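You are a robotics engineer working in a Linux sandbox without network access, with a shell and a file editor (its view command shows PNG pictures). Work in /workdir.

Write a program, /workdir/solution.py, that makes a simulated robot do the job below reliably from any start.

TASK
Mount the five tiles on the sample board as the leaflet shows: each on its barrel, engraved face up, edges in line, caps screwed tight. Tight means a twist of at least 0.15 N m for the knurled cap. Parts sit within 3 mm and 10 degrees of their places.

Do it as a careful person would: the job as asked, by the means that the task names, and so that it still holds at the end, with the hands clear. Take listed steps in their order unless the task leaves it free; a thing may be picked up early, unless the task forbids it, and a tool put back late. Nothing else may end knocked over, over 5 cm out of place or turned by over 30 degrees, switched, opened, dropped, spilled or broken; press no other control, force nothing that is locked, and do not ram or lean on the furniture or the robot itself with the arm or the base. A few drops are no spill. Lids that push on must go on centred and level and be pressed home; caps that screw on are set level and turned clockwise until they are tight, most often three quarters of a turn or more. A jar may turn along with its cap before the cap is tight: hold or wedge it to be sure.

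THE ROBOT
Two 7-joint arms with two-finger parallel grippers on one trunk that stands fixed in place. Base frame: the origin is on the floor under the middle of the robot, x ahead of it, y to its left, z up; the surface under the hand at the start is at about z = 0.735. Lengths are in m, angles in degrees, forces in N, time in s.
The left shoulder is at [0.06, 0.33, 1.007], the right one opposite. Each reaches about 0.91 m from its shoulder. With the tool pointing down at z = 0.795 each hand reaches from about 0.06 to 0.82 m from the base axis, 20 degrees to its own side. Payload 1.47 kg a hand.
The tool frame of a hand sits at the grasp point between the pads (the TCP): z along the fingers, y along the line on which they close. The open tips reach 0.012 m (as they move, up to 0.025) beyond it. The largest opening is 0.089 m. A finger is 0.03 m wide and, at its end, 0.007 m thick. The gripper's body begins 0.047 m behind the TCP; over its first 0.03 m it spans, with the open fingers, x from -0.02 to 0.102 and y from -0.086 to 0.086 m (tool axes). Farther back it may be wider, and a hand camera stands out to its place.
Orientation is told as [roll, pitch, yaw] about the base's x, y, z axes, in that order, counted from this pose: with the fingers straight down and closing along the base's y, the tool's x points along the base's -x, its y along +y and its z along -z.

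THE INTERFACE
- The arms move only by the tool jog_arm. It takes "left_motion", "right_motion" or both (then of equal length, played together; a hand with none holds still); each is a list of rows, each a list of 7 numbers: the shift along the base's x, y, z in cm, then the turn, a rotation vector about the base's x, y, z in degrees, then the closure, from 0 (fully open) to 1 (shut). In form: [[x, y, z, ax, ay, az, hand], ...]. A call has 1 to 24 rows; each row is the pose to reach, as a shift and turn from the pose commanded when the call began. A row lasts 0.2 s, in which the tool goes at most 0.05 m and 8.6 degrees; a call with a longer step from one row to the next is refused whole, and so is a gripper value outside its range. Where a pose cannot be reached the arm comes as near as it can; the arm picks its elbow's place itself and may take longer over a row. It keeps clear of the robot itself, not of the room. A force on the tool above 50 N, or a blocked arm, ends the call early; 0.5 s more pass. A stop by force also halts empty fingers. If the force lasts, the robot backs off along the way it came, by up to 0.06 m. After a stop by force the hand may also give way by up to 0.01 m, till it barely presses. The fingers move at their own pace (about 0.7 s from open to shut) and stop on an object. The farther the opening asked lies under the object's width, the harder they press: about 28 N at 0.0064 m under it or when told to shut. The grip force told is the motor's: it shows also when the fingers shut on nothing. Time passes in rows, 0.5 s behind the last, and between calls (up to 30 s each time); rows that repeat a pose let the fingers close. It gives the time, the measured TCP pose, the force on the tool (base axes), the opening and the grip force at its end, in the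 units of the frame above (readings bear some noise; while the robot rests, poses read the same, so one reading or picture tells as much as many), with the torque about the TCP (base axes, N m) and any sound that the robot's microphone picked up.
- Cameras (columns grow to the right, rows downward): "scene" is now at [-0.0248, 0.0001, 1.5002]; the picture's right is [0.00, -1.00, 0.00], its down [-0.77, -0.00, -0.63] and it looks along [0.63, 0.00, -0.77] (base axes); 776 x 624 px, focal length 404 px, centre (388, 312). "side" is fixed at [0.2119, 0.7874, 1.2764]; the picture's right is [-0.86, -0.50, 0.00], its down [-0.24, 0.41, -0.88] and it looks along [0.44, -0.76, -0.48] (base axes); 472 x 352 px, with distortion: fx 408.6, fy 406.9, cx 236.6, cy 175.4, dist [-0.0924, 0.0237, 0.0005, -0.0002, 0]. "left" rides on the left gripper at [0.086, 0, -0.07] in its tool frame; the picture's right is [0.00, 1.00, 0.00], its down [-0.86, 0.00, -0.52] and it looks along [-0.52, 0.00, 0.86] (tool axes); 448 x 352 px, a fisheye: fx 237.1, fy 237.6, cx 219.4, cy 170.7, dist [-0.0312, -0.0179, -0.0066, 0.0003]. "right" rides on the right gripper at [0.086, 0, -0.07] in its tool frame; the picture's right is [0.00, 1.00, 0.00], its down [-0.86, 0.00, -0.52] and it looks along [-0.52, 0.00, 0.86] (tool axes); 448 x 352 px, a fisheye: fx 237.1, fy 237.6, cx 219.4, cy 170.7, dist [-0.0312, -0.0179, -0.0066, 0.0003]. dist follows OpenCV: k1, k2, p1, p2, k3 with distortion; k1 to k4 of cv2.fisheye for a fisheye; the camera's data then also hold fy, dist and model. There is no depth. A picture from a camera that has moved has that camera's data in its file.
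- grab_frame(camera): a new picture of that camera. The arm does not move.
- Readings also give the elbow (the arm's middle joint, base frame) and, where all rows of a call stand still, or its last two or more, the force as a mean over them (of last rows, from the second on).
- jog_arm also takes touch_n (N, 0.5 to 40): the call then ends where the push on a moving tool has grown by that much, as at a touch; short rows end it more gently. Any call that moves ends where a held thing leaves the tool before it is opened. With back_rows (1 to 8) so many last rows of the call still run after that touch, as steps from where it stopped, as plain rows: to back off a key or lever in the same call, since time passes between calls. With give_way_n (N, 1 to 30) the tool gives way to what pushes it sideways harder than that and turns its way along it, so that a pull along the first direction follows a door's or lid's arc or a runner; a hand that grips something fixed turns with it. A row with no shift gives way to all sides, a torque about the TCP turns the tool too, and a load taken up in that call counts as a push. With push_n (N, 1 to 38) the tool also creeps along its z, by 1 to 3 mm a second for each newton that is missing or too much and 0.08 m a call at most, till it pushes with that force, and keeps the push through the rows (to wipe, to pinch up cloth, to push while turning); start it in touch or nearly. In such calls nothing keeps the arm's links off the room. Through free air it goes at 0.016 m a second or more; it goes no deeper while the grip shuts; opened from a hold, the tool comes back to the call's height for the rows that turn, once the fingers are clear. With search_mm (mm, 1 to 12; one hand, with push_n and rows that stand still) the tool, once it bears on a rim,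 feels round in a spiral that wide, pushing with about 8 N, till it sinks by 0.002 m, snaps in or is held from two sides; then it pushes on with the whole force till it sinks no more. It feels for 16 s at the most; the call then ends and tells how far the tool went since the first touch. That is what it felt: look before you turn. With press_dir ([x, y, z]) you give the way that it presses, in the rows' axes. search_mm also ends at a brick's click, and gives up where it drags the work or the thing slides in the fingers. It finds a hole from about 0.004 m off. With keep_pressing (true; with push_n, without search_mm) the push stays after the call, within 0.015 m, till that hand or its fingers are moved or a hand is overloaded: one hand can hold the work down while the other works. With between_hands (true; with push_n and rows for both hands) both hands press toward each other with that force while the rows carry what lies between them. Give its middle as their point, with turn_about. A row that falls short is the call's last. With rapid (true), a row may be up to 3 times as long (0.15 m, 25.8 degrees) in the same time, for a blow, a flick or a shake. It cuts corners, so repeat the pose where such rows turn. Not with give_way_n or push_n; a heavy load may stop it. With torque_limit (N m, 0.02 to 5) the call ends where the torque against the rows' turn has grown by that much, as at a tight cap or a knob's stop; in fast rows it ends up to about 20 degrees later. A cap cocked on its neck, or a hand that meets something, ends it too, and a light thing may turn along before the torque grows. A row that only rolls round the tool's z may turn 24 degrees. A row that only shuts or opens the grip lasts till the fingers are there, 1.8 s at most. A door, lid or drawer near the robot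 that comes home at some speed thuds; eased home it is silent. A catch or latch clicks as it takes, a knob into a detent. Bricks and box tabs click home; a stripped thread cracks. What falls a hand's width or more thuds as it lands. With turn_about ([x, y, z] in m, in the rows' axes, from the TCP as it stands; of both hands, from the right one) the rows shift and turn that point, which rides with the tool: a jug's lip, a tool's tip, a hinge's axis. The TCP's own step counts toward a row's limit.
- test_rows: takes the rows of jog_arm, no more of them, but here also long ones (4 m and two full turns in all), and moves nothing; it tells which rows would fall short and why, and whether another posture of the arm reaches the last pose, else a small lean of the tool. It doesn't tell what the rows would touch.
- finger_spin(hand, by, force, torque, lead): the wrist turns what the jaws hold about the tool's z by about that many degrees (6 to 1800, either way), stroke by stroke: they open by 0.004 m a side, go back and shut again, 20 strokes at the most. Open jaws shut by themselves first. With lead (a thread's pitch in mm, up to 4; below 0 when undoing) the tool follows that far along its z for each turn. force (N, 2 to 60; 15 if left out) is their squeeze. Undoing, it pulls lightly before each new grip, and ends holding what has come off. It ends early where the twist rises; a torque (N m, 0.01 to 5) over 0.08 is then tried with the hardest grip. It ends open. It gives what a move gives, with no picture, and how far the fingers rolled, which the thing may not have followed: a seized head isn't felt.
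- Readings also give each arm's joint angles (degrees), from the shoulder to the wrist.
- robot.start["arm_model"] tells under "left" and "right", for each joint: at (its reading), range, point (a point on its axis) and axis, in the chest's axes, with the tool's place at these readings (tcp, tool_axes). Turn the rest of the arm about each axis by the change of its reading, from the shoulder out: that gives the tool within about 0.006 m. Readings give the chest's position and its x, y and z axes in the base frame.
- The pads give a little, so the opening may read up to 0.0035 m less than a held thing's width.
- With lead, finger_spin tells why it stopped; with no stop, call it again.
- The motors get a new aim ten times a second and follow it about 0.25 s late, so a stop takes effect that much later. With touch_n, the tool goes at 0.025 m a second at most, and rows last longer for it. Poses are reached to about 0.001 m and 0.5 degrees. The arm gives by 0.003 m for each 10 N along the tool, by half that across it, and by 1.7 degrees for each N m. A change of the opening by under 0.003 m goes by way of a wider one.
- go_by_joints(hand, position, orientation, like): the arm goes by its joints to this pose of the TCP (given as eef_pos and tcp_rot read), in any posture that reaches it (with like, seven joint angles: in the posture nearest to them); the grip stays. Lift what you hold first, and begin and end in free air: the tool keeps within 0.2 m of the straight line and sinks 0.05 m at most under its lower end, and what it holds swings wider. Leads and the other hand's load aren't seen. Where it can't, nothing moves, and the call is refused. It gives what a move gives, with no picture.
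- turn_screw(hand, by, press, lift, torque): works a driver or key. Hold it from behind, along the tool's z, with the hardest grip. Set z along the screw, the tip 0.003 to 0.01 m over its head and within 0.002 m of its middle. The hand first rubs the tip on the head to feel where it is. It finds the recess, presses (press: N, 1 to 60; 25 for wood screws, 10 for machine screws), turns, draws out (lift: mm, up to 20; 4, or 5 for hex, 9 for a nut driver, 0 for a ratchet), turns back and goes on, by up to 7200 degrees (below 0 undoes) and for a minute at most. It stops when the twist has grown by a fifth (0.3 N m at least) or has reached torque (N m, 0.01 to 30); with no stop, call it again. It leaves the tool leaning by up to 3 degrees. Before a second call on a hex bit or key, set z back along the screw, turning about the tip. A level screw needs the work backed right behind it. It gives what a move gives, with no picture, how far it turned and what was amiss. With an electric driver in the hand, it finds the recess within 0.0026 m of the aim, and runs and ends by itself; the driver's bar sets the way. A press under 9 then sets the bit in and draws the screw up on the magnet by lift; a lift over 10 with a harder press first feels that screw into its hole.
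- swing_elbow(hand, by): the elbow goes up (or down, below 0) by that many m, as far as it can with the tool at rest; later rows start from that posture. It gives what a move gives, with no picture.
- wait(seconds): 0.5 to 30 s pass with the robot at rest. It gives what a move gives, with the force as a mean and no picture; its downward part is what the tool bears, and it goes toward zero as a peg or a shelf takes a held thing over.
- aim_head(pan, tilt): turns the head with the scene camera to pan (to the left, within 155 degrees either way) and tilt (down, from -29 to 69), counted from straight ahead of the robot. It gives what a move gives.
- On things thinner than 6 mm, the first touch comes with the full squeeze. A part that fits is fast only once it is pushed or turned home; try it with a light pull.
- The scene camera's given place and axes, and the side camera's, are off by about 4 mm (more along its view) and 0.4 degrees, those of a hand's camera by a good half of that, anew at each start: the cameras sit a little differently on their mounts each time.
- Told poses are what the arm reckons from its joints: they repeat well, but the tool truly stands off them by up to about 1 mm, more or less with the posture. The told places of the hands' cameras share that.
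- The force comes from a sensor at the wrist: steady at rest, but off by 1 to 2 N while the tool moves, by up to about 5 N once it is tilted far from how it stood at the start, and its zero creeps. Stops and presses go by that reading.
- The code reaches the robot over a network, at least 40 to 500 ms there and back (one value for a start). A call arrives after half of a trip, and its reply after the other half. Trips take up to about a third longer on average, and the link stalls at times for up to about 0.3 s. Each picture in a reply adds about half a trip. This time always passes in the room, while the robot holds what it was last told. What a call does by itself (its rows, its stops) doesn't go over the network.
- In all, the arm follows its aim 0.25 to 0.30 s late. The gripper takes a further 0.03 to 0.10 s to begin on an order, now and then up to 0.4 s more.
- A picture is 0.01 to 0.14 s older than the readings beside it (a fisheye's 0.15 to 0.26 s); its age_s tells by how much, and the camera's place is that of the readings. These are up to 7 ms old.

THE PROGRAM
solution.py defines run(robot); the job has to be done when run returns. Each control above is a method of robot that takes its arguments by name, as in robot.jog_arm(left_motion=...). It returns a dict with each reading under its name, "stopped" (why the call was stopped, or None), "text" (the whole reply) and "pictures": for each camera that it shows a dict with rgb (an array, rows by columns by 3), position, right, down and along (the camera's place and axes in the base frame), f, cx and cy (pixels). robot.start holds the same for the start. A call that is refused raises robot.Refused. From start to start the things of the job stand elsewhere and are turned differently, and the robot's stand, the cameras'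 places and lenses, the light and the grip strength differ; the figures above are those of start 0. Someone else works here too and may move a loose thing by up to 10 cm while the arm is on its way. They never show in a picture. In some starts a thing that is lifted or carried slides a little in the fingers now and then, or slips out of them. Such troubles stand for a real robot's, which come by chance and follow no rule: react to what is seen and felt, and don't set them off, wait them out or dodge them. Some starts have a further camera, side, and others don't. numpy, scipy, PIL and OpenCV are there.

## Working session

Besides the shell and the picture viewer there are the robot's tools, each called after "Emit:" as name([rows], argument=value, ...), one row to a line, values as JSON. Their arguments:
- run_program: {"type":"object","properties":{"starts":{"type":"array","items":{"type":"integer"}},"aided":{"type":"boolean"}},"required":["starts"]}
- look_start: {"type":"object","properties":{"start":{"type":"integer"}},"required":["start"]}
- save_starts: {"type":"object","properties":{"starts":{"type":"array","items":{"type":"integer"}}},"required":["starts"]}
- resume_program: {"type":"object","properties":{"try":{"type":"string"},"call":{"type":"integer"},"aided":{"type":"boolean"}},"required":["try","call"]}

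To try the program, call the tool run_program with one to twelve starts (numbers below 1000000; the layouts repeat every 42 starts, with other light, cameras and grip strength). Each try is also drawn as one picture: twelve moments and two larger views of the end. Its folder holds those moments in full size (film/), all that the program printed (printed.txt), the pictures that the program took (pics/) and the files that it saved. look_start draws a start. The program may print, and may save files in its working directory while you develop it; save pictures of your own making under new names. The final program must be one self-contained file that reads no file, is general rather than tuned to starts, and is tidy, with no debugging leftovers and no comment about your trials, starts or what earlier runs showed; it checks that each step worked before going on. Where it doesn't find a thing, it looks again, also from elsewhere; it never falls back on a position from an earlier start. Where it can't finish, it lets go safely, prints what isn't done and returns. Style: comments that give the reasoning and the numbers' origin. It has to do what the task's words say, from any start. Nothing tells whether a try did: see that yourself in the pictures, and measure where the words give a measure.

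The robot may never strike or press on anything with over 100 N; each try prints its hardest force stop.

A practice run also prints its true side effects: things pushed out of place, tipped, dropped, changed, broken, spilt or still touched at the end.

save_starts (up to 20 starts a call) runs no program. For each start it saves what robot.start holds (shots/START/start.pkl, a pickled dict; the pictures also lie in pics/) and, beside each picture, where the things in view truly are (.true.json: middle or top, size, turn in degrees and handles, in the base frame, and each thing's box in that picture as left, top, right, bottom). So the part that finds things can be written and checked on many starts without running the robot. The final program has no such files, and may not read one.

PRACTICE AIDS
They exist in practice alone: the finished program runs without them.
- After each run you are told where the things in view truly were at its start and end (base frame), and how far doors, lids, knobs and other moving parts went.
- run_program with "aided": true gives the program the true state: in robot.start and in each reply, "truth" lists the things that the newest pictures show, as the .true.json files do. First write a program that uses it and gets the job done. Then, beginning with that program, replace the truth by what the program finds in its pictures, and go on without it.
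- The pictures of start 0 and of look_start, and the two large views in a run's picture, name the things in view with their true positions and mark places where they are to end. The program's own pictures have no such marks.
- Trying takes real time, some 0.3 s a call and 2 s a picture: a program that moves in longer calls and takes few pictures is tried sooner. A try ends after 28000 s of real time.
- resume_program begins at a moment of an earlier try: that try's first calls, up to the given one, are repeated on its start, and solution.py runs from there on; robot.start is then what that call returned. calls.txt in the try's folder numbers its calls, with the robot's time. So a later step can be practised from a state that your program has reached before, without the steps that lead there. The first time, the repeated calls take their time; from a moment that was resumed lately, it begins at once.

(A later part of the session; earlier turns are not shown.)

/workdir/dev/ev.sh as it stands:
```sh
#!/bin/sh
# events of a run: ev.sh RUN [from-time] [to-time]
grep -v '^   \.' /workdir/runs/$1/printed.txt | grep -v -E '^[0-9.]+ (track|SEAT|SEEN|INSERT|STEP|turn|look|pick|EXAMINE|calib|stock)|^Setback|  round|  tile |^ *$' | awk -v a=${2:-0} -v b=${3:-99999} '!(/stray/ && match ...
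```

```bash
cd /workdir; cat src/d_arm.py src/e_bench.py
```

```text
SHOULDER = {"left": np.array([0.06, 0.33, 1.007]), "right": np.array([0.06, -0.33, 1.007])}
WIDEST = 0.0887
TRAVEL = 0.836
AIM = 0.865
LEANS = range(0, 46, 3)
TIPPING = {False: (-12, 62), True: (-22, 80)}


class Setback(Exception):
    """A step went wrong in a way that calls for looking again and another attempt."""


class Slip(Setback):
    """A part has left the fingers somewhere between two points."""

    def __init__(self, kind, start, end):
        super().__init__(f"the {kind} has slipped out of the fingers")
        self.kind, self.path = kind, np.linspace(start[:2], end[:2], 3)


def tool_axes(heading, lean):
    """Heading is the way the camera side points; a lean lifts that side and points the fingers outward."""
    return Rotation.from_euler("yz", [-lean, heading], degrees=True).as_matrix() @ np.diag([1.0, -1.0, -1.0])


def tip_length(width):
    """How far the fingertips reach beyond the TCP: the fingers swing on 55 mm links."""
    return np.sqrt(0.055 ** 2 - (width / 2 - 0.0089) ** 2) - 0.030


def grip_offset(kind, heading, lean):
    """From the middle of a part's underside to the TCP that holds it."""
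    along = -0.008 * min(max(lean / 15, -lean / 10), 1) if lean >= 0 or kind not in TILES else 0.006
    sine = np.sin(np.radians(lean))
    height = 0.002 + 0.015 * abs(sine) + along * sine
    return height * UP - tool_axes(heading, lean) @ (along, 0, tip_length(WIDTH[kind]))


def hand_points(width):
    """Corners of the fingers, the gripper's body and the camera, in the tool frame."""
    tip, half = tip_length(width), width / 2
    rows = [(x, half + out, tip - up) for x in (-0.015, 0, 0.015)
            for out, up in ((0, 0), (0.007, 0), (0.012, 0.015), (0.022, 0.04))]
    rows += [(x, half + 0.042, -0.047) for x in (-0.02, 0.02)]
    rows += [(0.105, 0.025, -0.047), (0.115, 0.025, -0.09), (0.05, 0.06, -0.11)]
    rows += [(x, y, z) for x, y in ((-0.06, 0.012), (-0.05, 0.035), (-0.05, 0.05)) for z in np.arange(-0.09, -0.26, -0.02)]
    return np.array([(x, side * y, z) for x, y, z in rows for side in (-1, 1)])


class Arm:
    def __init__(self, robot, side):
        self.robot, self.side, self.shoulder = robot, side, SHOULDER[side]
        self.reply = robot.start
        self.closure = 0.0
        self.camera_fix = np.zeros(6)
        self.parked = False
        self.held = self.offset = self.gripped = self.grip_lean = None
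        self.aim = self.position

    def read(self, name):
        return np.array(self.reply[f"{self.side}_{name}"], float)

    @property
    def position(self):
        return self.read("eef_pos")

    @property
    def axes(self):
        return Rotation.from_euler("xyz", self.read("tcp_rot"), degrees=True).as_matrix() @ tool_axes(180, 0)

    @property
    def heading(self):
        return np.degrees(np.arctan2(self.axes[0, 1], -self.axes[1, 1]))

    @property
    def lean(self):
        return np.degrees(np.arcsin(self.axes[2, 0]))

    @property
    def width(self):
        return float(self.read("gripper_width"))

    def bearing(self, point):
        return azimuth(point[:2] - self.shoulder[:2])

    def reaches(self, position, heading, lean):
        z = tool_axes(heading, lean)[:, 2]
        wrist = position - 0.247 * z - self.shoulder
        along = wrist @ z
        return np.hypot(norm(wrist - along * z) - 0.076, along) <= 0.640

    def can_grip(self, kind, xy, heading, lean):
        """Whether the arm reaches a part at this spot, from the table up to the travel height."""
        offset = grip_offset(kind, heading, lean)
        return all(self.reaches(np.r_[xy + offset[:2], z], heading, lean) for z in (TABLE + offset[2], TRAVEL + 0.005))

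    def least_lean(self, kind, xy, swing=0):
        """The least lean with which the arm reaches a spot, turned by `swing` from its bearing; None if none does."""
        return next((lean for lean in LEANS if self.can_grip(kind, xy, self.bearing(xy) + swing, lean)), None)

    def jog(self, rows, **options):
        """Rows of a shift in m and a turn in degrees; returns why the call was stopped, if it was."""
        start, self.aim = self.position, self.aim + rows[-1][:3]
        rows = [[*(100 * np.array(row[:3], float)).tolist(), *map(float, row[3:]), self.closure] for row in rows]
        self.reply = self.robot.jog_arm(**{f"{self.side}_motion": rows}, **options)
        self.parked = False
        lag = self.position - self.aim
        if self.reply["stopped"] or "out of reach" in self.reply["text"] or {"push_n", "turn_about"} & set(options):
            self.aim = self.position
        elif norm(self.read("wrist_force")) < 2 and norm(lag) < 0.002:
            self.aim = self.aim + 0.2 * lag
        note(self, 'jog', len(rows), options)  #DBG
        if self.held and self.width < self.gripped - 0.005:
            part, self.held = self.held, None
            raise Slip(part.kind, start, self.position)
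        return self.reply["stopped"]

    def way(self, position, heading=None, lean=None, step=0.045):
        """The positions and axes, one per row, on the straight way to a pose."""
        heading0, lean0 = self.heading, self.lean
        heading, lean = heading0 if heading is None else heading, lean0 if lean is None else lean
        bearing0, bearing = self.bearing(self.aim), self.bearing(position)
        turn = wrap(heading - bearing) - wrap(heading0 - bearing0) + bearing - bearing0
        count = int(max(norm(position - self.aim) / step, np.hypot(turn, lean - lean0) / 7.8)) + 1
        return [(self.aim + t * (position - self.aim), tool_axes(heading0 + t * turn, lean0 + t * (lean - lean0)))
                for t in np.arange(1, count + 1) / count]

    def glide(self, position, heading=None, lean=None, step=0.045, rest=0, **options):
        poses = self.way(position, heading, lean, step)
        poses += poses[-1:] * rest
        for first in range(0, len(poses), 22):
            rows = [[*(place - self.aim), *Rotation.from_matrix(axes @ self.axes.T).as_rotvec(degrees=True)]
                    for place, axes in poses[first:first + 22]]
            if self.jog(rows, **options):
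                break
        return self.reply["stopped"]

    def go(self, position, heading=None, lean=None, rest=0):
        """A move through free air, which has to arrive."""
        for _ in range(3):
            stopped = self.glide(position, heading, lean, rest=rest)
            if not stopped and norm(self.position - position) > 0.0025:
                stopped = self.jog([np.zeros(6)] * 3)
            if stopped:
                raise Setback(f"the {self.side} arm was stopped: {stopped}")
            if norm(self.position - position) <= 0.0025:
                return
            self.aim = self.position
        raise Setback(f"the {self.side} arm fell short")

    def rise(self, z=TRAVEL):
        if self.position[2] < z - 0.003:
            self.go(np.r_[self.aim[:2], z])

    def touch_down(self, position, force, step=0.005):
        """A slow move that ends at a touch; returns whether there was one."""
        return bool(self.glide(position, step=step, touch_n=force))

    def set_opening(self, width):
        self.closure = float(np.clip(1 - width / WIDEST, 0, 1))

    def grip(self, width):
        self.set_opening(width)
        self.jog([np.zeros(6)])

    def take(self, part, width):
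        """Shuts the fingers on a part that is this wide between them."""
        self.grip(0)
        if not width - 0.004 < self.width < width + 0.003:
            raise Setback(f"the fingers did not close on the {part.kind}")
        self.held, self.gripped, self.grip_lean = part, self.width, round(self.lean)
        self.offset = (at_height(part.xy, part.foot) - self.position) @ self.axes * (1, 0, 1)

    def let_go(self):
        self.held = None
        self.grip(min(self.width + 0.012, WIDEST))

    def park(self):
        if self.parked:
            return
        sign = np.sign(self.shoulder[1])
        if self.position[2] < TRAVEL - 0.003:
            self.glide(np.r_[self.aim[:2], TRAVEL])
        if self.lean > LEANS.stop:
            self.glide(self.aim, lean=0)
        for height in (0.93, 0.98, 1.03, 1.08):
            back = np.clip(norm(self.aim[:2] - self.shoulder[:2]) - 0.45, 0, 0.08)
            self.glide(np.r_[self.aim[:2] - back * direction(self.bearing(self.aim)), max(self.aim[2], height)])
            if self.position[2] > 0.9:
                try:
                    self.reply = self.robot.go_by_joints(hand=self.side, position=[0.25, 0.52 * sign, 1.0],
                                                         orientation=[0, 0, -90 * sign], like=[-45, -35, 0, 140, 0, 75, 45])
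                except self.robot.Refused:
                    dbg('PARK REFUSED', self.position, self.read('joint angles'))  #DBG
                    continue
                note(self, 'park')  #DBG
                self.aim, self.parked = self.position, not self.reply["stopped"]
                if self.parked:
                    return
        raise Setback(f"the {self.side} arm finds no way to its resting place")

    def view(self):
        """A picture from the hand's camera, without the fingers and what they hold."""
        view = View(self.robot.grab_frame(camera=self.side)["pictures"][self.side], self.camera_fix)
        half, tip = self.width / 2, tip_length(self.width)
        for side in (-1, 1):
            corners = [(x, side * (half + out), z) for x in (-0.017, 0.017)
                       for out, z in ((0, tip + 0.002), (0.013, tip + 0.002), (0, -0.05), (0.04, -0.05))]
            view.hide(self.position + np.array(corners) @ self.axes.T)
        if self.held:
            *xy, foot = self.position + self.axes @ self.offset
            view.hide(Part(self.held.kind, xy, self.heading, foot).hull())
        return view


FRONT, BACK = TILES[:3], TILES[3:]


def seat_height(kind, stud):
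    """The height of a part's underside once it is mounted."""
    barrel = HEIGHT["short barrel" if stud in FRONT else "tall barrel"]
    return BOARD_TOP + (barrel + 0.008 if kind == "cap" else barrel if kind in TILES else 0)


def tip_height(stud):
    return seat_height("cap", stud) + 0.007


class Bench:
    """What is known of the table and the things on it, and where a hand has room among them."""

    def __init__(self):
        self.board = self.survey = None
        self.loose = []      # parts that stand on the table
        self.unclear = []    # places where a part should have stood and none was recognised
        self.mounted = []    # pairs of kind and stud

    def stud(self, name):
        return placed(STUDS[name], self.board)

    def seated(self, kind, stud):
        return Part(kind, self.stud(stud), self.board[2], seat_height(kind, stud))

    def on_studs(self):
        return [self.seated(*step) for step in self.mounted]

    def enter(self, parts, reach=0.02):
        """Lists newly seen parts; they replace what was listed at their places, unless that is the surer."""
        for new in parts:
            old = [p for p in self.loose if norm(p.xy - new.xy) < reach]
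            if new.sure or all(p.kind is None for p in old):
                self.loose = [p for p in self.loose if p not in old] + [new]
            if new.sure:
                self.unclear = [p for p in self.unclear if norm(p.xy - new.xy) > reach]

    def parts_in(self, views, centre, half):
        return [p for p in parts_in_views(views, centre, half)
                if self.survey.open_table(p.xy, self.board, 0.005) and board_distance(p.xy, self.board) > p.radius]

    def leaflet_gap(self, points):
        behind, beside = np.moveaxis(turned(points[..., :2] - self.survey.leaflet[:2], -self.survey.leaflet[2]), -1, 0)
        return np.maximum(0.4 * (points[..., 2] - TABLE) - behind, abs(beside) - self.survey.leaflet_half - 0.01)

    def gaps(self, points, parts):
        """For each point, its distance from the leaflet, the other big things, the board and the given parts."""
        xy, z = points[:, :2], points[:, 2]
        solids = [(self.survey.at(self.survey.to_clutter, xy), TABLE + 0.03), (board_distance(xy, self.board), BOARD_TOP)]
        solids += [(part.distance(xy), part.top) for part in parts]
        return np.min([self.leaflet_gap(points), *(np.maximum(gap, z - top) for gap, top in solids if top > z.min())], 0)

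    def bears(self, xy, z):
        """For each point, whether the table, the board or a mounted part has its top face there."""
        off_board = board_distance(xy, self.board)
        faces = [(-off_board, TABLE), (off_board, BOARD_TOP)] + [(p.distance(xy), p.top) for p in self.on_studs()]
        return np.any([(outside < 0.005) & (abs(z - top) < 0.003) for outside, top in faces], 0)

    def room(self, points, part=None):
        """For each point, its distance from all that is known to be there, one part left aside."""
        others = [p for p in self.loose + self.unclear + self.on_studs() if part is None or norm(p.xy - part.xy) > 0.008]
        studs = [np.maximum(norm(points[:, :2] - self.stud(name)) - 0.008, points[:, 2] - tip_height(name)) for name in STUDS]
        return np.min([self.gaps(points, others), *studs], 0)

    def clearance(self, tcp, heading, lean, width, part=None):
        """The least gap round a hand that is opened for this width."""
        return self.room(tcp + hand_points(width + 0.012) @ tool_axes(heading, lean).T, part).min()

    def wrist_is_clear(self, tcp, heading, lean):
        """Whether the wrist, which hangs low behind a hand that lies nearly level, stays off the table."""
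        ball = np.vstack([at_height(np.sin(t) * direction(np.arange(0, 360, 30)), -np.cos(t)) for t in (0, 0.5, 1)])
        points = tcp + tool_axes(heading, lean) @ (-0.076, 0, -0.247) + 0.06 * ball
        off_table = self.survey.at(self.survey.to_edge, points[:, :2]) < -0.01
        return np.all(off_table | (points[:, 2] > TABLE)) and self.room(points).min() > 0

    def way_out(self, part):
        """The shift of 5 cm that leads a part through the most room and does not end at the table's edge."""
        def merit(way):
            path = at_height(part.xy + np.linspace(way / 5, way, 5), part.foot + 0.003)
            return self.room(path, part).clip(max=0.04).sum() - (self.survey.at(self.survey.to_edge, part.xy + way) < 0.04)

        return max(0.05 * direction(np.arange(0, 360, 15)), key=merit)

    def best_grip(self, arm, part, leans):
        """The gap, heading and lean of the roomiest grip on a standing part; all None if it is out of reach."""
        bearing = arm.bearing(part.xy)
        swings = wrap(part.yaw + np.arange(0, 360, 60) - bearing) if part.kind in TILES else np.arange(-130, 131, 10)
        options = []
        for swing in swings[abs(swings) <= 135]:
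            heading = bearing + swing
            usable = [lean for lean in leans if arm.can_grip(part.kind, part.xy, heading, lean)]
            for lean in usable[:9:4]:
                tcp = at_height(part.xy, TABLE) + grip_offset(part.kind, heading, lean)
                gap = self.clearance(tcp, heading, lean, WIDTH[part.kind], part)
                options.append((min(gap, 0.010) - 2e-5 * abs(swing) - 2e-4 * lean, gap, heading, lean))
        return max(options, default=(None,) * 4)[1:]

    def awkward_grips(self, arms, part):
        """Grips on a part in any attitude, as gap, arm, TCP, heading, lean and width, the best first."""
        tile = part.kind in TILES
        lying = not tile and abs(part.axis[2]) < 0.85
        options = []
        for arm in arms:
            for turn in range(0, 360, 60 if tile else 90 if lying else 20):
                heading = part.yaw + turn
                swing = abs(wrap(heading - arm.bearing(part.xy)))
                width = HEIGHT[part.kind] if lying and turn % 180 else WIDTH[part.kind]
                askew = abs(part.axis[:2] @ direction(heading + 90)) if width == WIDTH[part.kind] else abs(part.axis[2])
                leans = [lean for lean in LEANS if arm.can_grip(part.kind, part.xy, heading, lean)][:1]
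                tipping = TIPPING[tile][0]
                if (turn == 0 if lying else part.axis[2] < 0) and arm.can_grip(part.kind, part.xy, heading, tipping):
                    leans.append(tipping)
                for lean in leans if swing <= 130 else ():
                    shifted = []
                    for shift in (0,) if lean else (0, -0.01, 0.01):
                        tcp = at_height(part.xy + shift * direction(heading), part.foot) + grip_offset(part.kind, heading, lean)
                        gap = self.clearance(tcp, heading, lean, width, part)
                        merit = (min(gap, 0.005) + 0.004 * (lean < 0 < gap) - 2e-4 * max(lean, 0) - 0.015 * askew
                                 - 0.2 * abs(shift) - 1e-5 * swing - 0.001 * arm.parked)
                        shifted.append((merit, gap, arm, tcp, heading, lean, width))
                    options.append(max(shifted, key=lambda option: option[0]))
        return [option[1:] for option in sorted(options, key=lambda option: -option[0])]

    def free_spot(self, part, goal, suits):
        """A bare spot on the table, not far off the way from the part's place to the goal, that passes a test."""
        spots = np.mgrid[0.3:0.8:0.015, -0.4:0.6:0.015].reshape(2, -1).T
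        room = np.min([board_distance(spots, self.board), self.survey.at(self.survey.to_clutter, spots) - 0.06,
                       self.survey.at(self.survey.to_edge, spots) - 0.01]
                      + [norm(spots - p.xy) - p.radius for p in self.loose + self.unclear], 0) - part.radius
        merit = np.minimum(room, 0.05) - 0.03 * (norm(spots - part.xy) + norm(spots - goal))
        for i in np.argsort(-merit):
            if room[i] > 0.012 and suits(spots[i]):
                return spots[i]
        raise Setback("no free spot on the table")

    def hand_fits(self, arm, kind, stud, heading, lean):
        tcp = at_height(self.stud(stud), seat_height(kind, stud)) + grip_offset(kind, heading, lean)
        points = tcp + hand_points(WIDTH[kind] + 0.012) @ tool_axes(heading, lean).T
        return arm.can_grip(kind, self.stud(stud), heading, lean) and self.leaflet_gap(points).min() > 0.01

    def mounting_swings(self, arm, kind, stud, lean):
        bearing = arm.bearing(self.stud(stud))
        swings = wrap(self.board[2] + np.arange(0, 360, 60 if kind in TILES else 10) - bearing)
        return [s for s in swings if all(abs(s - turn) <= 125 and self.hand_fits(arm, kind, stud, bearing + s - turn, lean)
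                                         for turn in ((0, 30, 60) if kind == "cap" else (0,)))]

    def mounting_arms(self, arms, kind, stud):
        """The arms that serve a stud with the least lean, and that lean."""
        xy = self.stud(stud)
        for lean in LEANS:
            able = [arm for arm in arms if arm.can_grip(kind, xy, arm.bearing(xy) + (60 if kind == "cap" else 32), lean)
                    and self.mounting_swings(arm, kind, stud, lean)]
            if able:
                return able, lean
        raise Setback("no hand gets at the stud")

    def mounting_turn(self, arm, kind, stud, lean):
        """The heading over a stud, counted from the board's long axis."""
        turn = arm.bearing(self.stud(stud)) - self.board[2]
        swings = self.mounting_swings(arm, kind, stud, lean)
        if not swings:
            raise Setback("the hand does not fit over the stud")
        return turn + min(swings, key=lambda s: abs(direction(turn + s)[0]) + 0.002 * abs(s - 30 * (kind == "cap")))
```

```bash
cd /workdir; cat src/f_screw.py src/z_dbg.py dev/hook.py; W=160 sh dev/ev.sh 025_start180 | head -120
```

```text
TIGHT = 0.15
PITCH = 0.001
RUN_DOWN = 1450


class Screwing:
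    """Turns one cap on its stud, stroke by stroke; `turned` counts the degrees clockwise since it was set on."""

    def __init__(self, bench, stud):
        self.bench, self.stud = bench, stud
        self.turned, self.tight = 0.0, False
        self.arm = self.lean = self.axis = self.low = self.high = None

    def begin(self, arm, lean):
        """Finds the range of swings that the hand has; it either holds the cap or hovers over it."""
        self.arm, self.lean = arm, lean
        self.axis = (arm.position + arm.axes @ arm.offset)[:2] if arm.held else self.bench.stud(self.stud)
        arm.held = None
        bearing = arm.bearing(self.axis)
        self.low = self.high = self.swing
        while self.low > -136 and self.bench.hand_fits(arm, "cap", self.stud, bearing + self.low - 5, lean):
            self.low -= 5
        while self.high < 136 and self.bench.hand_fits(arm, "cap", self.stud, bearing + self.high + 5, lean):
            self.high += 5

    @property
    def swing(self):
        return wrap(self.arm.heading - self.arm.bearing(self.axis))

    def roll(self, swing, pitch=0.0, **options):
        """Turns the hand about the stud, to a swing; returns whether it was stopped."""
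        while abs(swing - self.swing) > 2:
            step = 8 if self.lean else 23
            angle = np.clip(swing - self.swing, -24 * step, 24 * step)
            count = int(np.ceil(abs(angle) / step))
            if self.lean:
                options["turn_about"] = [*(self.axis - self.arm.position[:2]).tolist(), 0.0]
            if self.arm.jog([[0, 0, a / 360 * pitch, 0, 0, a] for a in np.linspace(0, angle, count + 1)[1:]], **options):
                return True
            if count < 24:
                break
        return False

    def grip_place(self):
        rise = max((RUN_DOWN - self.turned) / 360 * PITCH, 0.0015)
        return at_height(self.axis, seat_height("cap", self.stud) + rise) + grip_offset("cap", self.arm.heading, self.lean)

    def regrip(self, swing):
        """Takes hold anew at a swing; returns the moment that the sensor tells with the fingers open."""
        arm = self.arm
        if arm.closure == 1:
            arm.let_go()
        arm.go(self.grip_place() + 0.009 * UP, lean=self.lean)
        if self.roll(swing):
            raise Setback("the hand was stopped while turning back")
        arm.go(self.grip_place(), lean=self.lean)
        zero = arm.read("moment")[2]
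        arm.grip(0)
        if abs(arm.width - WIDTH["cap"]) > 0.003:
            self.bench.mounted.remove(("cap", self.stud))
            raise Slip("cap", self.axis, self.axis)
        return zero

    def turn(self, angle, pitch=PITCH, **options):
        """Turns the cap by an angle, clockwise above 0; returns whether a stop ended that."""
        start, end = (self.high, self.low) if angle > 0 else (self.low, self.high)
        goal = self.turned + angle
        while abs(goal - self.turned) > 15:
            if self.arm.closure < 1 or abs(self.swing - end) < 30:
                self.regrip(start)
            before = self.swing
            stopped = self.roll(np.clip(before - (goal - self.turned), self.low, self.high), pitch, **options)
            self.turned += before - self.swing
            dbg('turn', self.stud, round(self.turned), self.arm.read('wrist_force'), self.low, self.high, stopped)  #DBG
            if stopped:
                return True
            if abs(before - self.swing) < 5:
                raise Setback("the hand does not turn")
        return False

    def twist(self):
        """The greatest clockwise twist that the cap bears before the pads slip over its corners."""
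        zero, most = self.regrip(self.high), 0.0
        for _ in range(12):
            self.roll(self.swing - 3)
            (dx, dy), (fx, fy, _) = self.arm.position[:2] - self.axis, self.arm.read("wrist_force")
            most = max(most, self.arm.read("moment")[2] - zero + dx * fy - dy * fx)
            if most >= TIGHT + 0.05:
                break
        dbg('TWIST', self.stud, round(self.turned), most)  #DBG
        return most

    def tighten(self):
        while self.turn(RUN_DOWN + 540 - self.turned, torque_limit=0.1) and self.turned < RUN_DOWN - 250:
            if self.twist() > 0.1:
                self.take_off()
                raise Setback("the cap has jammed on its way down")
            self.turned += 36
        dbg('DOWN', self.stud, round(self.turned))  #DBG
        twists = []
        while len(twists) < 2 and max(twists, default=0) < TIGHT + 0.05:
            self.turn(700, pitch=0)
            self.turned = RUN_DOWN
            twists.append(self.twist())
        if max(twists) < 0.05:
            self.take_off()
            raise Setback("the cap does not take its thread")
        if max(twists) < TIGHT:
            raise Setback("the cap does not get tight")
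        self.tight = True

    def loosen(self):
        self.tight = False
        self.turn(-200)

    def take_off(self):
        """Unscrews the cap and ends holding it."""
        arm = self.arm
        self.tight = False
        self.turn(-self.turned - 360)
        self.turned = 0.0
        if arm.touch_down(arm.position + 0.008 * UP, 3, step=0.002):
            raise Setback("the cap does not come off")
        self.bench.mounted.remove(("cap", self.stud))
        arm.take(Part("cap", self.axis, foot=tip_height(self.stud) + 0.005), WIDTH["cap"])


_T = [0.0]
def _f(x):
    if isinstance(x, (float, np.floating)): return '%.3f' % x
    if isinstance(x, np.ndarray): return '[' + ' '.join(('%.4f' if abs(x).max() < 1.2 else '%.2f') % v for v in x.ravel()) + ']'
    if isinstance(x, (list, tuple)): return '(' + ', '.join(_f(v) for v in x) + ')'
    return str(x)
def dbg(*a): print('%.1f' % _T[0], *[_f(x) for x in a])
def note(arm, *a):
    r = arm.reply; _T[0] = r['time']
    print('   . %.1f' % r['time'], arm.side[0], *a, _f(arm.position), 'h%.0f l%.1f' % (arm.heading, arm.lean), 'w%.4f' % arm.width, 'F', r[arm.side + '_wrist_force'], 'Mz', r[arm.side + '_moment'][2], 'J7', r[arm.side + '_joint angles'][6], r['stopped'] or '')
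_R = []; _N = [0]; _TR = [None]
class Spy:
    def __init__(s, r): s.r = r
    def __getattr__(s, k): return getattr(s.r, k)
    def grab_frame(s, **k):
        r = s.r.grab_frame(**k); _N[0] += 1; _TR[0] = r.get('truth'); _R.append(dict(tag='pic', pic=_N[0] - 1, t=_T[0], truth=_TR[0])); return r
def rec(tag, **k): _R.append(dict(tag=tag, pic=_N[0] - 1, t=_T[0], **k))
def finish():
    import pickle; pickle.dump(_R, open('rec.pkl', 'wb')); print(' ' * 4000)
def hook(job): pass
DROP_BOARDS=[[0.61, 0.08], [0.647, 0.031], [0.538, 0.096], [0.558, 0.109], [0.614, 0.073], [0.613, -0.001]]
UNDO_BOARDS=[[0.557, 0.118], [0.61, 0.03], [0.517, -0.008], [0.467, 0.081], [0.592, 0.187], [0.507, 0.095]]
def hook(job):
    robot=job.robot
    b=[t for t in robot.start['truth'] if 'board' in t['name']]
    if b and any(norm(np.array(b[0]['centre'][:2])-c)<0.004 for c in UNDO_BOARDS): return undo_hook(job)
    if not b or not any(norm(np.array(b[0]['centre'][:2])-c)<0.004 for c in DROP_BOARDS): return
    rng=np.random.default_rng(int(abs(robot.start['left_eef_pos'][0])*1e4+robot.start['pictures']['scene']['rgb'][::50,::50].sum()))
    todo=set(map(tuple,[STEPS[rng.integers(3)],STEPS[3+rng.integers(2)],STEPS[5+rng.integers(3)],STEPS[8+rng.integers(2)],STEPS[10],STEPS[11],STEPS[13]]))
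    print('DROP MODE',todo); shift={STEPS[rng.integers(15)]}
    def no_screw(self): self.tight=True
    Screwing.tighten=no_screw
    plain=job.set_on
    def set_on(arm,stud,lean):
        kind=arm.held.kind
        if (kind,stud) in shift:
            shift.clear(); d=np.r_[0.04*direction(rng.random()*360),rng.normal()*4]; job.bench.board=job.bench.board+d; dbg('BOARD SHIFT',d)
        if (kind,stud) in todo:
            todo.remove((kind,stud)); xy=job.bench.stud(stud)
            heading=job.bench.board[2]+job.bench.mounting_turn(arm,kind,stud,lean)
            goal=at_height(xy-0.03*direction(heading)*rng.random(),AIM-0.03*rng.random())
            start=arm.aim; t=min(rng.random()*1.25,1); arm.held=None
            if t<1:
                n=int(max(norm(goal-start)/0.045,3))+1; k=int(t*n)
                arm.reply=robot.jog_arm(**{arm.side+'_motion':[[*(100*(goal-start)*(i+1)/n).tolist(),0,0,0,1.0 if i<k else 1-(WIDTH[kind]+0.02)/WIDEST] for i in range(n)]}); arm.aim=arm.position
            else:
                arm.go(goal,heading,lean); arm.grip(WIDTH[kind]+0.02)
            robot.wait(seconds=2); robot.grab_frame(camera='scene')
            name={'cap':'knurled cap'}.get(kind,kind+' tile' if kind in TILES else kind)
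            dbg('DROPPED',kind,'t',t,[(x['centre'],x['tilt']) for x in _TR[0] if x['name']==name and not any(norm(np.array(x['centre'][:2])-p.xy)<0.015 and (p.kind==kind or p.kind is None) for p in job.bench.loose+job.bench.on_studs())])
            raise Slip(kind,start,arm.position)
        plain(arm,stud,lean)
    job.set_on=set_on

def undo_hook(job):
    rng=np.random.default_rng(int(job.robot.start['pictures']['scene']['rgb'][::50,::50].sum()))
    flips=set(rng.choice(TILES,3,replace=False)); askew={TILES[rng.integers(5)]}; print('UNDO MODE',flips,askew)
    fetch,check,work=job.fetch,job.check_seated,job.work
    def new_fetch(kind,stud,takers,lean):
        if kind in flips:
            flips.remove(kind); p=[p for p in job.bench.loose if p.kind==kind]
            p=p and job.inspect(job.nearest_arm(p[0].xy),p[0])
            if p:
                dbg('FLIP',kind); p.axis=-UP; job.set_right(p); job.robot.grab_frame(camera='scene'); dbg('FLIPPED',[(x['centre'],x['tilt']) for x in _TR[0] if x['name']==kind+' tile'])
        return fetch(kind,stud,takers,lean)
    def new_check(view,kind,stud):
        e=check(view,kind,stud)
        if kind in askew and job.screwings[stud].tight:
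            askew.clear(); dbg('ASKEW',stud); return 15.
        return e
    def new_work():
        work()
        if not job.steps_left():
            dbg('DISMOUNT')
            def undo():
                job.slip=Slip('cap',*map(job.bench.stud,BACK))
                for stud in BACK: job.dismount(stud)
            job.attempt(undo); job.come_clear(); work()
    job.fetch,job.check_seated,job.work=new_fetch,new_check,new_work
UNDO MODE {np.str_('red'), np.str_('white'), np.str_('beige')} {'black'}
108.5 SEARCH sink 22.995 err [-2.82 -2.91] relative [1.98 -3.54]
150.0 SEARCH sink 28.700 err [0.5454 -0.6459] relative [-0.7761 -0.3351]
180.0 SEARCH sink 28.990 err [1.58 -1.30] relative [-1.71 -1.14]
207.6 SEARCH sink 42.898 err [-0.0165 -0.9917] relative [-0.9449 0.3013]
228.9 SETBACK the tall barrel has slipped out of the fingers
250.6   stray tall barrel score 0.428 [0.4182 0.2552 0.7457] [33.01 90.00 3.11]
257.8   stray tall barrel score 0.608 [0.3980 0.1193 0.7628] [310.60 0.00 77.46]
257.8 GRASP left tall barrel [0.3980 0.1193] 0.753 [-0.0000 0.0000 1.0000] swing -8.061 lean 0 width 0.024 gap 0.034
271.3 put down tall barrel [0.5250 0.2450] lean 0 above 5.379 [-126.90 -27.70 137.80 126.60 31.80 36.30 -22.70]  the force on the tool changed by as muc
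307.8 FLIP white
307.8 GRASP left white [0.4590 0.5010] 0.735 [-0.0000 -0.0000 -1.0000] swing 6.296 lean -22 width 0.054 gap 0.024
320.4 SETBACK the white has slipped out of the fingers
398.2 FLIP beige
398.2 GRASP right beige [0.5340 -0.3755] 0.735 [-0.0000 -0.0000 -1.0000] swing -8.387 lean -22 width 0.054 gap 0.118
405.0 SETBACK the fingers did not close on the beige
448.3 SEARCH sink 14.901 err [0.08 -1.42] relative [-1.37 -0.40]
477.6 SEARCH sink 14.702 err [1.05 -3.12] relative [-2.80 -1.73]
491.0 FLIP red
491.0 GRASP left red [0.5729 0.4888] 0.735 [-0.0000 -0.0000 -1.0000] swing -4.629 lean -22 width 0.054 gap 0.058
510.2 put down red [0.4800 0.4850] lean 80 above -0.760 [-133.30 -96.70 137.10 153.00 35.40 -92.10 76.20] 
520.9 FLIPPED (((0.442, 0.473, 0.739), 180))
529.3   stray red score 0.864 [0.4415 0.4740 0.7378] [105.34 0.00 37.39]
529.3 GRASP left red [0.4415 0.4740] 0.735 [0.0000 0.0000 1.0000] swing 2.051 lean 0 width 0.054 gap 0.026
544.2 put down red [0.4200 0.5600] lean 0 above 2.081 [-29.40 15.10 -3.00 138.00 2.10 26.90 -1.70]  the force on the tool changed by as muc
552.4 GRASP left red [0.4196 0.5612] 0.735 [-0.0000 -0.0000 -1.0000] swing -0.209 lean -22 width 0.054 gap 0.030
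560.9 SETBACK no free spot on the table
566.2 put down red [0.4200 0.5600] lean -22 above 2.358 [-29.20 27.50 -3.70 114.60 2.00 60.30 -1.90]  the force on the tool changed by as muc
587.4 SETBACK the red has slipped out of the fingers
625.1   stray red score 0.712 [0.5107 0.1168 0.7514] [387.00 0.00 -14.17]
633.8 DRAG red [0.5107 0.1168] 0.746 [-0.0000 0.0000 1.0000] way [0.0000 0.0500] touched True 10.418
636.4   dragged [0.76 49.76 10.22] [-0.10 -0.40 2.40]
643.7   stray red score 0.838 [0.5125 0.1657 0.7526] [293.34 0.00 20.92]
643.7 GRASP left red [0.5125 0.1657] 0.748 [0.0000 0.0000 1.0000] swing -25.786 lean 0 width 0.054 gap 0.018
658.5 put down red [0.5400 0.2600] lean 0 above 0.481 [-129.60 -31.60 137.80 123.20 35.20 37.60 -24.60] 
664.8 GRASP left red [0.5407 0.2612] 0.735 [-0.0000 -0.0000 -1.0000] swing -0.310 lean -22 width 0.054 gap 0.006
681.5 put down red [0.4200 0.5600] lean 80 above 50.640 [-97.00 -76.80 108.50 167.10 174.60 48.60 -89.60] 
681.5 SETBACK no free spot on the table
690.1 put down red [0.4800 0.3800] lean -22 above 2.558 [-129.60 -53.50 113.90 112.50 46.00 76.10 -32.70]  the force on the tool changed by as muc
715.4 GRASP left red [0.4808 0.3817] 0.735 [-0.0000 -0.0000 -1.0000] swing 0.640 lean -22 width 0.054 gap 0.036
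724.8 SETBACK no free spot on the table
730.1 put down red [0.4800 0.3800] lean -22 above 2.358 [-143.80 -37.20 133.20 114.70 27.60 65.10 -20.40]  the force on the tool changed by as muc
756.5 GRASP left red [0.4793 0.3817] 0.735 [-0.0000 -0.0000 -1.0000] swing 0.128 lean -22 width 0.054 gap 0.036
765.1 SETBACK no free spot on the table
770.5 put down red [0.4800 0.3800] lean -22 above 1.858 [-143.40 -37.50 132.70 114.60 28.30 65.30 -20.90]  the force on the tool changed by as muc
796.0 GRASP left red [0.4796 0.3810] 0.735 [-0.0000 -0.0000 -1.0000] swing -0.168 lean -22 width 0.054 gap 0.036
804.6 SETBACK no free spot on the table
809.9 put down red [0.4800 0.3800] lean -22 above 2.158 [-137.40 -42.40 125.40 114.00 34.40 68.30 -25.00]  the force on the tool changed by as muc
833.9 GRASP left red [0.4806 0.3814] 0.735 [-0.0000 -0.0000 -1.0000] swing -0.069 lean -22 width 0.054 gap 0.036
842.6 SETBACK no free spot on the table
848.0 put down red [0.4800 0.3800] lean -22 above 2.258 [-143.40 -37.60 132.70 114.60 28.40 65.30 -20.80]  the force on the tool changed by as muc
910.1 GRASP left red [0.4799 0.3812] 0.735 [-0.0000 -0.0000 -1.0000] swing -0.236 lean -22 width 0.054 gap 0.036
918.7 SETBACK no free spot on the table
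924.0 put down red [0.4800 0.3800] lean -22 above 2.158 [-53.90 40.50 51.90 114.10 -32.10 67.20 23.80]  the force on the tool changed by as muc
938.5 GRASP left red [0.4801 0.3805] 0.735 [-0.0000 -0.0000 -1.0000] swing 0.559 lean -22 width 0.054 gap 0.036
947.2 SETBACK no free spot on the table
952.7 put down red [0.4800 0.3800] lean -22 above 2.058 [-15.10 27.00 8.90 115.90 -4.50 59.50 3.40]  the force on the tool changed by as muc
968.3 GRASP left red [0.4802 0.3809] 0.735 [-0.0000 -0.0000 -1.0000] swing -0.101 lean -22 width 0.054 gap 0.036
976.9 SETBACK no free spot on the table
982.4 put down red [0.4800 0.3800] lean -22 above 2.658 [-15.50 27.00 9.20 115.80 -4.50 59.70 3.40]  the force on the tool changed by as muc
997.8 GRASP left red [0.4800 0.3811] 0.735 [-0.0000 -0.0000 -1.0000] swing -0.153 lean -22 width 0.054 gap 0.036
1007.0 SETBACK no free spot on the table
1012.1 put down red [0.4800 0.3800] lean -22 above 1.958 [-15.00 26.90 8.60 116.00 -4.30 59.50 3.10]  the force on the tool changed by as muc
1028.4 GRASP left red [0.4799 0.3812] 0.735 [-0.0000 -0.0000 -1.0000] swing -0.237 lean -22 width 0.054 gap 0.036
1037.8 SETBACK no free spot on the table
1043.0 put down red [0.4800 0.3800] lean -22 above 2.158 [-14.40 26.90 8.10 115.80 -4.10 59.50 3.40]  the force on the tool changed by as muc
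1059.3 GRASP left red [0.4805 0.3806] 0.735 [-0.0000 -0.0000 -1.0000] swing 0.432 lean -22 width 0.054 gap 0.036
1068.7 SETBACK no free spot on the table
1074.1 put down red [0.4800 0.3800] lean -22 above 1.558 [-15.60 26.90 9.20 116.10 -4.70 59.20 3.80]  the force on the tool changed by as muc
1089.8 GRASP left red [0.4804 0.3812] 0.735 [-0.0000 -0.0000 -1.0000] swing -0.017 lean -22 width 0.054 gap 0.036
1098.5 SETBACK no free spot on the table
1103.9 put down red [0.4800 0.3800] lean -22 above 2.558 [-14.20 26.90 8.10 115.80 -4.50 59.60 3.50]  the force on the tool changed by as muc
1119.4 GRASP left red [0.4796 0.3803] 0.735 [-0.0000 -0.0000 -1.0000] swing 0.404 lean -22 width 0.054 gap 0.036
1128.2 SETBACK no free spot on the table
1133.5 put down red [0.4800 0.3800] lean -22 above 1.958 [-14.50 26.80 8.10 116.10 -4.00 59.20 3.00]  the force on the tool changed by as muc
Not done: red tile, teal tile, cap for the white tile, cap for the beige tile, cap for the black tile, cap for the red tile, cap for the teal tile
```

```bash
cd /workdir; for s in 205 184; do echo ==== $s; W=150 sh dev/ev.sh 025_start$s | grep -v SEARCH | head -90; done
```

```text
==== 205
UNDO MODE {np.str_('teal'), np.str_('black'), np.str_('red')} {'white'}
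66.2 SETBACK the short barrel has slipped out of the fingers
126.0   stray short barrel score 0.756 [0.4047 0.0978 0.7584] [203.60 0.00 38.78]
126.0 GRASP left short barrel [0.4047 0.0978] 0.750 [0.0000 0.0000 1.0000] swing -6.037 lean 0 width 0.024 gap 0.010
139.8 put down short barrel [0.4200 0.0050] lean 0 above 2.979 [2.20 29.20 39.80 123.90 -31.00 37.10 21.80]  the force on the tool changed by as muc
247.1 put down short barrel [0.6000 -0.1150] lean 0 above 2.190 [4.90 38.70 19.20 100.30 -16.90 44.10 10.80] : the force on the tool changed by as mu
329.7 put down tall barrel [0.6000 -0.1150] lean 0 above 3.079 [4.30 39.00 19.90 99.90 -17.80 44.30 11.00] : the force on the tool changed by as mu
429.9 FLIP black
429.9 GRASP right black [0.5632 -0.2052] 0.735 [-0.0000 -0.0000 -1.0000] swing 7.966 lean -22 width 0.054 gap 0.081
447.7 put down black [0.5100 -0.2350] lean 80 above -1.060 [-55.00 96.70 44.40 151.40 -34.10 -90.30 -75.70] 
461.1 FLIPPED (((0.474, -0.244, 0.739), 180))
472.4 GRASP right black [0.4740 -0.2428] 0.735 [-0.0000 -0.0000 -1.0000] swing 2.415 lean -22 width 0.054 gap 0.030
492.1 put down black [0.5100 -0.3400] lean 80 above -0.560 [-113.20 -97.30 136.10 153.00 34.40 -91.00 77.30] 
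532.3 put down black [0.5700 -0.1300] lean 0 above 2.164 [5.10 33.40 17.20 109.60 -14.70 39.20 9.60] : the force on the tool changed by as mu
570.8 FLIP red
570.8 GRASP left red [0.5720 0.5853] 0.735 [-0.0000 -0.0000 -1.0000] swing 16.702 lean -22 width 0.054 gap 0.093
588.6 put down red [0.5100 0.5900] lean 80 above -1.160 [11.30 75.70 -36.20 139.80 18.60 -94.70 44.00] 
600.9 FLIPPED (((0.479, 0.571, 0.739), 180))
637.7 FLIP teal
637.7 GRASP left teal [0.4834 0.4617] 0.735 [-0.0000 -0.0000 -1.0000] swing -27.121 lean -22 width 0.054 gap 0.050
655.1 put down teal [0.5400 0.4400] lean 80 above -1.160 [38.30 83.40 -41.30 144.80 24.50 -94.90 56.60] 
666.9 FLIPPED (((0.506, 0.432, 0.739), 180))
675.9 GRASP left teal [0.5060 0.4317] 0.735 [-0.0000 -0.0000 -1.0000] swing -2.988 lean -22 width 0.054 gap 0.028
694.4 put down teal [0.5250 0.5450] lean 80 above -0.660 [-69.20 78.10 37.90 141.00 -20.90 -94.80 -47.70] 
752.4 SETBACK the cap has slipped out of the fingers
795.1   stray cap score 0.488 [0.6775 0.0829 0.7697] [202.63 16.89 1.71]
795.1 GRASP left cap [0.6775 0.0829] 0.760 [-0.2681 -0.1118 0.9569] swing 24.435 lean 0 width 0.022 gap 0.009
802.6   touch above 8.433
802.6 SETBACK the fingers met something beside the cap
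847.4   stray cap score 0.463 [0.6769 0.0830 0.7756] [218.66 0.00 2.42]
854.8 DRAG cap [0.6769 0.0830] 0.769 [0.0000 0.0000 1.0000] way [0.0483 -0.0129] touched True 9.203
857.4   dragged [48.54 -13.55 1.20] [-0.1000 0.2000 0.7000]
864.6   stray cap score 0.443 [0.6769 0.0825 0.7742] [-14.90 20.24 144.55]
864.6 GRASP right cap [0.6769 0.0825] 0.764 [0.3343 -0.0889 0.9383] swing -48.667 lean 12 width 0.022 gap 0.002
878.9   touch above 4.134
880.9 SETBACK the fingers did not close on the cap
924.7   stray cap score 0.499 [0.6769 0.0819 0.7701] [94.91 18.61 19.80]
924.7 GRASP right cap [0.6769 0.0819] 0.760 [-0.0273 0.3180 0.9477] swing -38.818 lean 12 width 0.022 gap 0.002
940.0   touch above 8.280
940.0 SETBACK the fingers met something beside the cap
983.5   stray cap score 0.502 [0.6770 0.0826 0.7694] [104.24 14.75 26.08]
990.5 DRAG cap [0.6770 0.0826] 0.760 [-0.0626 0.2467 0.9671] way [0.0483 0.0129] touched True 18.241
993.2   dragged [48.75 13.20 9.64] [0.0000 0.0000 0.4000]
1015.7 SETBACK the white has slipped out of the fingers
1024.0 put down cap [0.4800 0.2750] lean 0 above 1.931 [-44.30 22.60 49.20 137.10 -33.40 32.20 24.20]  the force on the tool changed by as muc
1048.0   stray white score 0.830 [0.4340 0.1350 0.7693] [98.38 -0.31 69.73]
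1048.0 GRASP left white [0.4340 0.1350] 0.764 [0.0008 -0.0054 1.0000] swing 15.645 lean 0 width 0.054 gap 0.015
1062.8 put down white [0.4350 -0.0100] lean 0 above 2.864 [-99.00 -33.50 140.20 118.40 33.00 39.80 -23.00]  the force on the tool changed by as muc
1173.8 DOWN white 1515
1208.5 TWIST white 1450 0.209
1215.0 ASKEW white
1229.0 GRASP right white [0.4323 0.1375] 0.763 [0.0000 0.0000 1.0000] swing 10.785 lean 0 width 0.054 gap 0.006
1237.0 SETBACK the fingers did not close on the white
1258.5 DOWN white 1294
1297.3 TWIST white 1450 0.200
1332.5 TWIST white 1450 0.200
1411.1 DOWN beige 1470
1456.2 TWIST beige 1450 0.188
1491.4 TWIST beige 1450 0.220
1576.0 DOWN black 1451
1608.1 TWIST black 1450 0.200
1688.9 DOWN red 1476
1721.2 TWIST red 1450 0.210
1750.3 put down cap [0.5100 -0.1450] lean 0 above 1.931 [6.80 23.40 15.20 125.40 -11.20 32.00 8.20] : the force on the tool changed by as mu
1831.8 DOWN teal 1456
1870.5 TWIST teal 1450 0.190
1909.0 TWIST teal 1450 0.170
1916.1 DISMOUNT
2006.3 put down cap [0.4800 0.0050] lean 0 above 2.431 [9.30 34.30 31.10 112.30 -26.90 40.40 18.10] : the force on the tool changed by as mu
2008.8 GRASP right red [0.5007 0.1638] 0.777 [0.0000 0.0000 1.0000] swing -1.854 lean 0 width 0.054 gap 0.015
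2023.6 put down red [0.5700 -0.0400] lean 0 above 2.834 [7.10 41.70 26.40 98.30 -24.40 45.80 15.30] : the force on the tool changed by as mu
2106.3 SETBACK the cap does not come off
2129.7   stray cap score 0.715 [0.5009 0.1637 0.7771] [266.15 26.50 17.98]
2129.7 GRASP left cap [0.5009 0.1637] 0.767 [-0.0299 -0.4453 0.8949] swing -73.177 lean 0 width 0.022 gap 0.004
2145.9 put down cap [0.5400 0.2600] lean 0 above 20.069 [-113.80 -36.10 120.50 124.20 45.10 45.50 -31.40] the force on the tool changed by as much
2151.3 put down cap [0.6150 0.2450] lean 0 above 19.969 [-124.90 -45.90 126.10 105.90 46.30 53.10 -29.10] the force on the tool changed by as much
2176.0 GRASP right red [0.5687 -0.0385] 0.735 [-0.0000 -0.0000 -1.0000] swing -0.535 lean -22 width 0.054 gap 0.012
2196.4 put down red [0.5100 -0.0850] lean 80 above -0.660 [75.40 79.80 -39.70 141.30 21.90 -93.90 50.70] 
2233.6 SETBACK the tall barrel has slipped out of the fingers
2239.9 put down red [0.4200 -0.1150] lean 0 above 2.264 [-0.80 16.40 29.70 139.10 -17.10 27.70 12.10] : the force on the tool changed by as mu
2296.2 SETBACK the board has moved
2303.9 put down tall barrel [0.6150 0.2450] lean 0 above 1.869 [-131.70 -45.20 134.30 103.80 41.70 49.40 -26.60]  the force on the tool changed by as 
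2336.8 SETBACK the board has moved
2344.6 put down tall barrel [0.6150 0.2450] lean 0 above 2.169 [-29.20 43.90 43.50 104.20 -40.00 48.30 25.60]  the force on the tool changed by as muc
2376.8 SETBACK the board has moved
2384.6 put down tall barrel [0.6150 0.2450] lean 0 above 1.769 [-28.70 44.00 43.00 103.60 -39.30 48.70 24.80]  the force on the tool changed by as muc
2417.2 SETBACK the board has moved
2424.8 put down tall barrel [0.6150 0.2450] lean 0 above 2.269 [-28.60 43.90 43.10 103.70 -39.70 48.80 25.30]  the force on the tool changed by as muc
2456.8 SETBACK the board has moved
2464.7 put down tall barrel [0.6150 0.2450] lean 0 above 1.869 [-28.60 43.60 42.70 104.10 -38.90 48.10 24.80]  the force on the tool changed by as muc
==== 184
UNDO MODE {np.str_('black'), np.str_('white'), np.str_('teal')} {'beige'}
166.1 put down short barrel [0.5550 -0.1150] lean 0 above 1.877 [-0.80 33.70 25.80 111.00 -21.80 40.10 14.90] : the force on the tool changed by as mu
266.1 FLIP white
266.1 GRASP left white [0.6602 0.5033] 0.735 [-0.0000 -0.0000 -1.0000] swing 46.442 lean -22 width 0.054 gap 0.029
287.8 put down white [0.4200 0.5900] lean 80 above -1.960 [20.80 80.00 -44.60 157.20 14.50 -94.50 60.60] 
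298.8 FLIPPED (((0.409, 0.600, 0.762), 90))
341.3   stray white score 0.635 [0.4089 0.6005 0.7630] [35.37 90.00 30.10]
347.3 DRAG white [0.4089 0.6005] 0.753 [0.8154 0.5789 0.0000] way [-0.0354 -0.0354] touched True 36.040
350.2   dragged [-35.52 -34.30 29.04] [0.1000 0.3000 0.3000]
357.3 GRASP left white [0.3891 0.5822] 0.735 [-0.0000 -0.0000 -1.0000] swing 27.600 lean -22 width 0.054 gap 0.027
379.2 put down white [0.4950 0.5600] lean 80 above -1.160 [24.00 84.30 -41.90 144.70 24.80 -94.80 57.80] 
463.4 FLIP black
463.4 GRASP right black [0.6084 -0.3323] 0.735 [-0.0000 -0.0000 -1.0000] swing -20.348 lean -22 width 0.054 gap 0.066
482.9 put down black [0.5400 -0.3250] lean 80 above -1.060 [48.30 75.50 -39.70 149.40 16.00 -94.60 49.80] 
492.2 FLIPPED (((0.539, -0.345, 0.762), 90))
504.2   stray black score 0.683 [0.5387 -0.3444 0.7621] [182.97 90.00 29.05]
511.0 DRAG black [0.5387 -0.3444] 0.752 [-0.9987 -0.0518 0.0000] way [0.0500 0.0000] touched True 36.726
513.8   dragged [51.13 -0.23 28.43] [-0.3000 -0.1000 -0.3000]
531.1 SETBACK the fingers met something beside the black
563.4 put down black [0.5550 -0.1300] lean 0 above 1.564 [-1.10 32.80 24.20 112.70 -20.70 38.90 13.90] : the force on the tool changed by as mu
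633.9 FLIP teal
633.9 GRASP left teal [0.4365 0.4876] 0.735 [-0.0000 -0.0000 -1.0000] swing -28.526 lean -22 width 0.054 gap 0.018
654.7 put down teal [0.4800 0.4400] lean 80 above -1.360 [58.40 101.60 -41.90 155.40 38.80 -89.70 83.00] 
666.4 FLIPPED (((0.443, 0.433, 0.739), 180))
678.1 GRASP left teal [0.4430 0.4327] 0.735 [-0.0000 -0.0000 -1.0000] swing -2.398 lean -22 width 0.054 gap 0.031
698.4 put down teal [0.5400 0.4850] lean 80 above -1.060 [33.60 83.60 -42.20 143.10 24.30 -92.90 56.90] 
826.0 DOWN white 1465
880.2 TWIST white 1450 0.160
924.6 TWIST white 1450 0.190
1015.7 DOWN beige 1465
1067.2 TWIST beige 1450 0.179
1111.9 TWIST beige 1450 0.180
1118.2 ASKEW beige
1134.4 GRASP left beige [0.6032 0.1871] 0.763 [0.0000 0.0000 1.0000] swing -59.211 lean 0 width 0.054 gap 0.006
1144.4 SETBACK the fingers did not close on the beige
1166.0 DOWN beige 1252
1211.4 TWIST beige 1450 0.169
1256.3 TWIST beige 1450 0.179
1341.0 DOWN black 1459
1393.5 TWIST black 1450 0.200
1438.4 TWIST black 1450 0.180
1529.3 DOWN red 1468
1581.0 TWIST red 1450 0.150
1625.3 TWIST red 1450 0.160
1662.7 put down cap [0.6000 -0.0700] lean 0 above 1.940 [4.80 43.00 25.00 95.00 -23.10 47.20 13.90] : the force on the tool changed by as mu
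1751.9 DOWN teal 1447
1804.7 TWIST teal 1450 0.161
1849.0 TWIST teal 1450 0.180
1855.6 DISMOUNT
1945.1 SETBACK the cap does not come off
All done.
```

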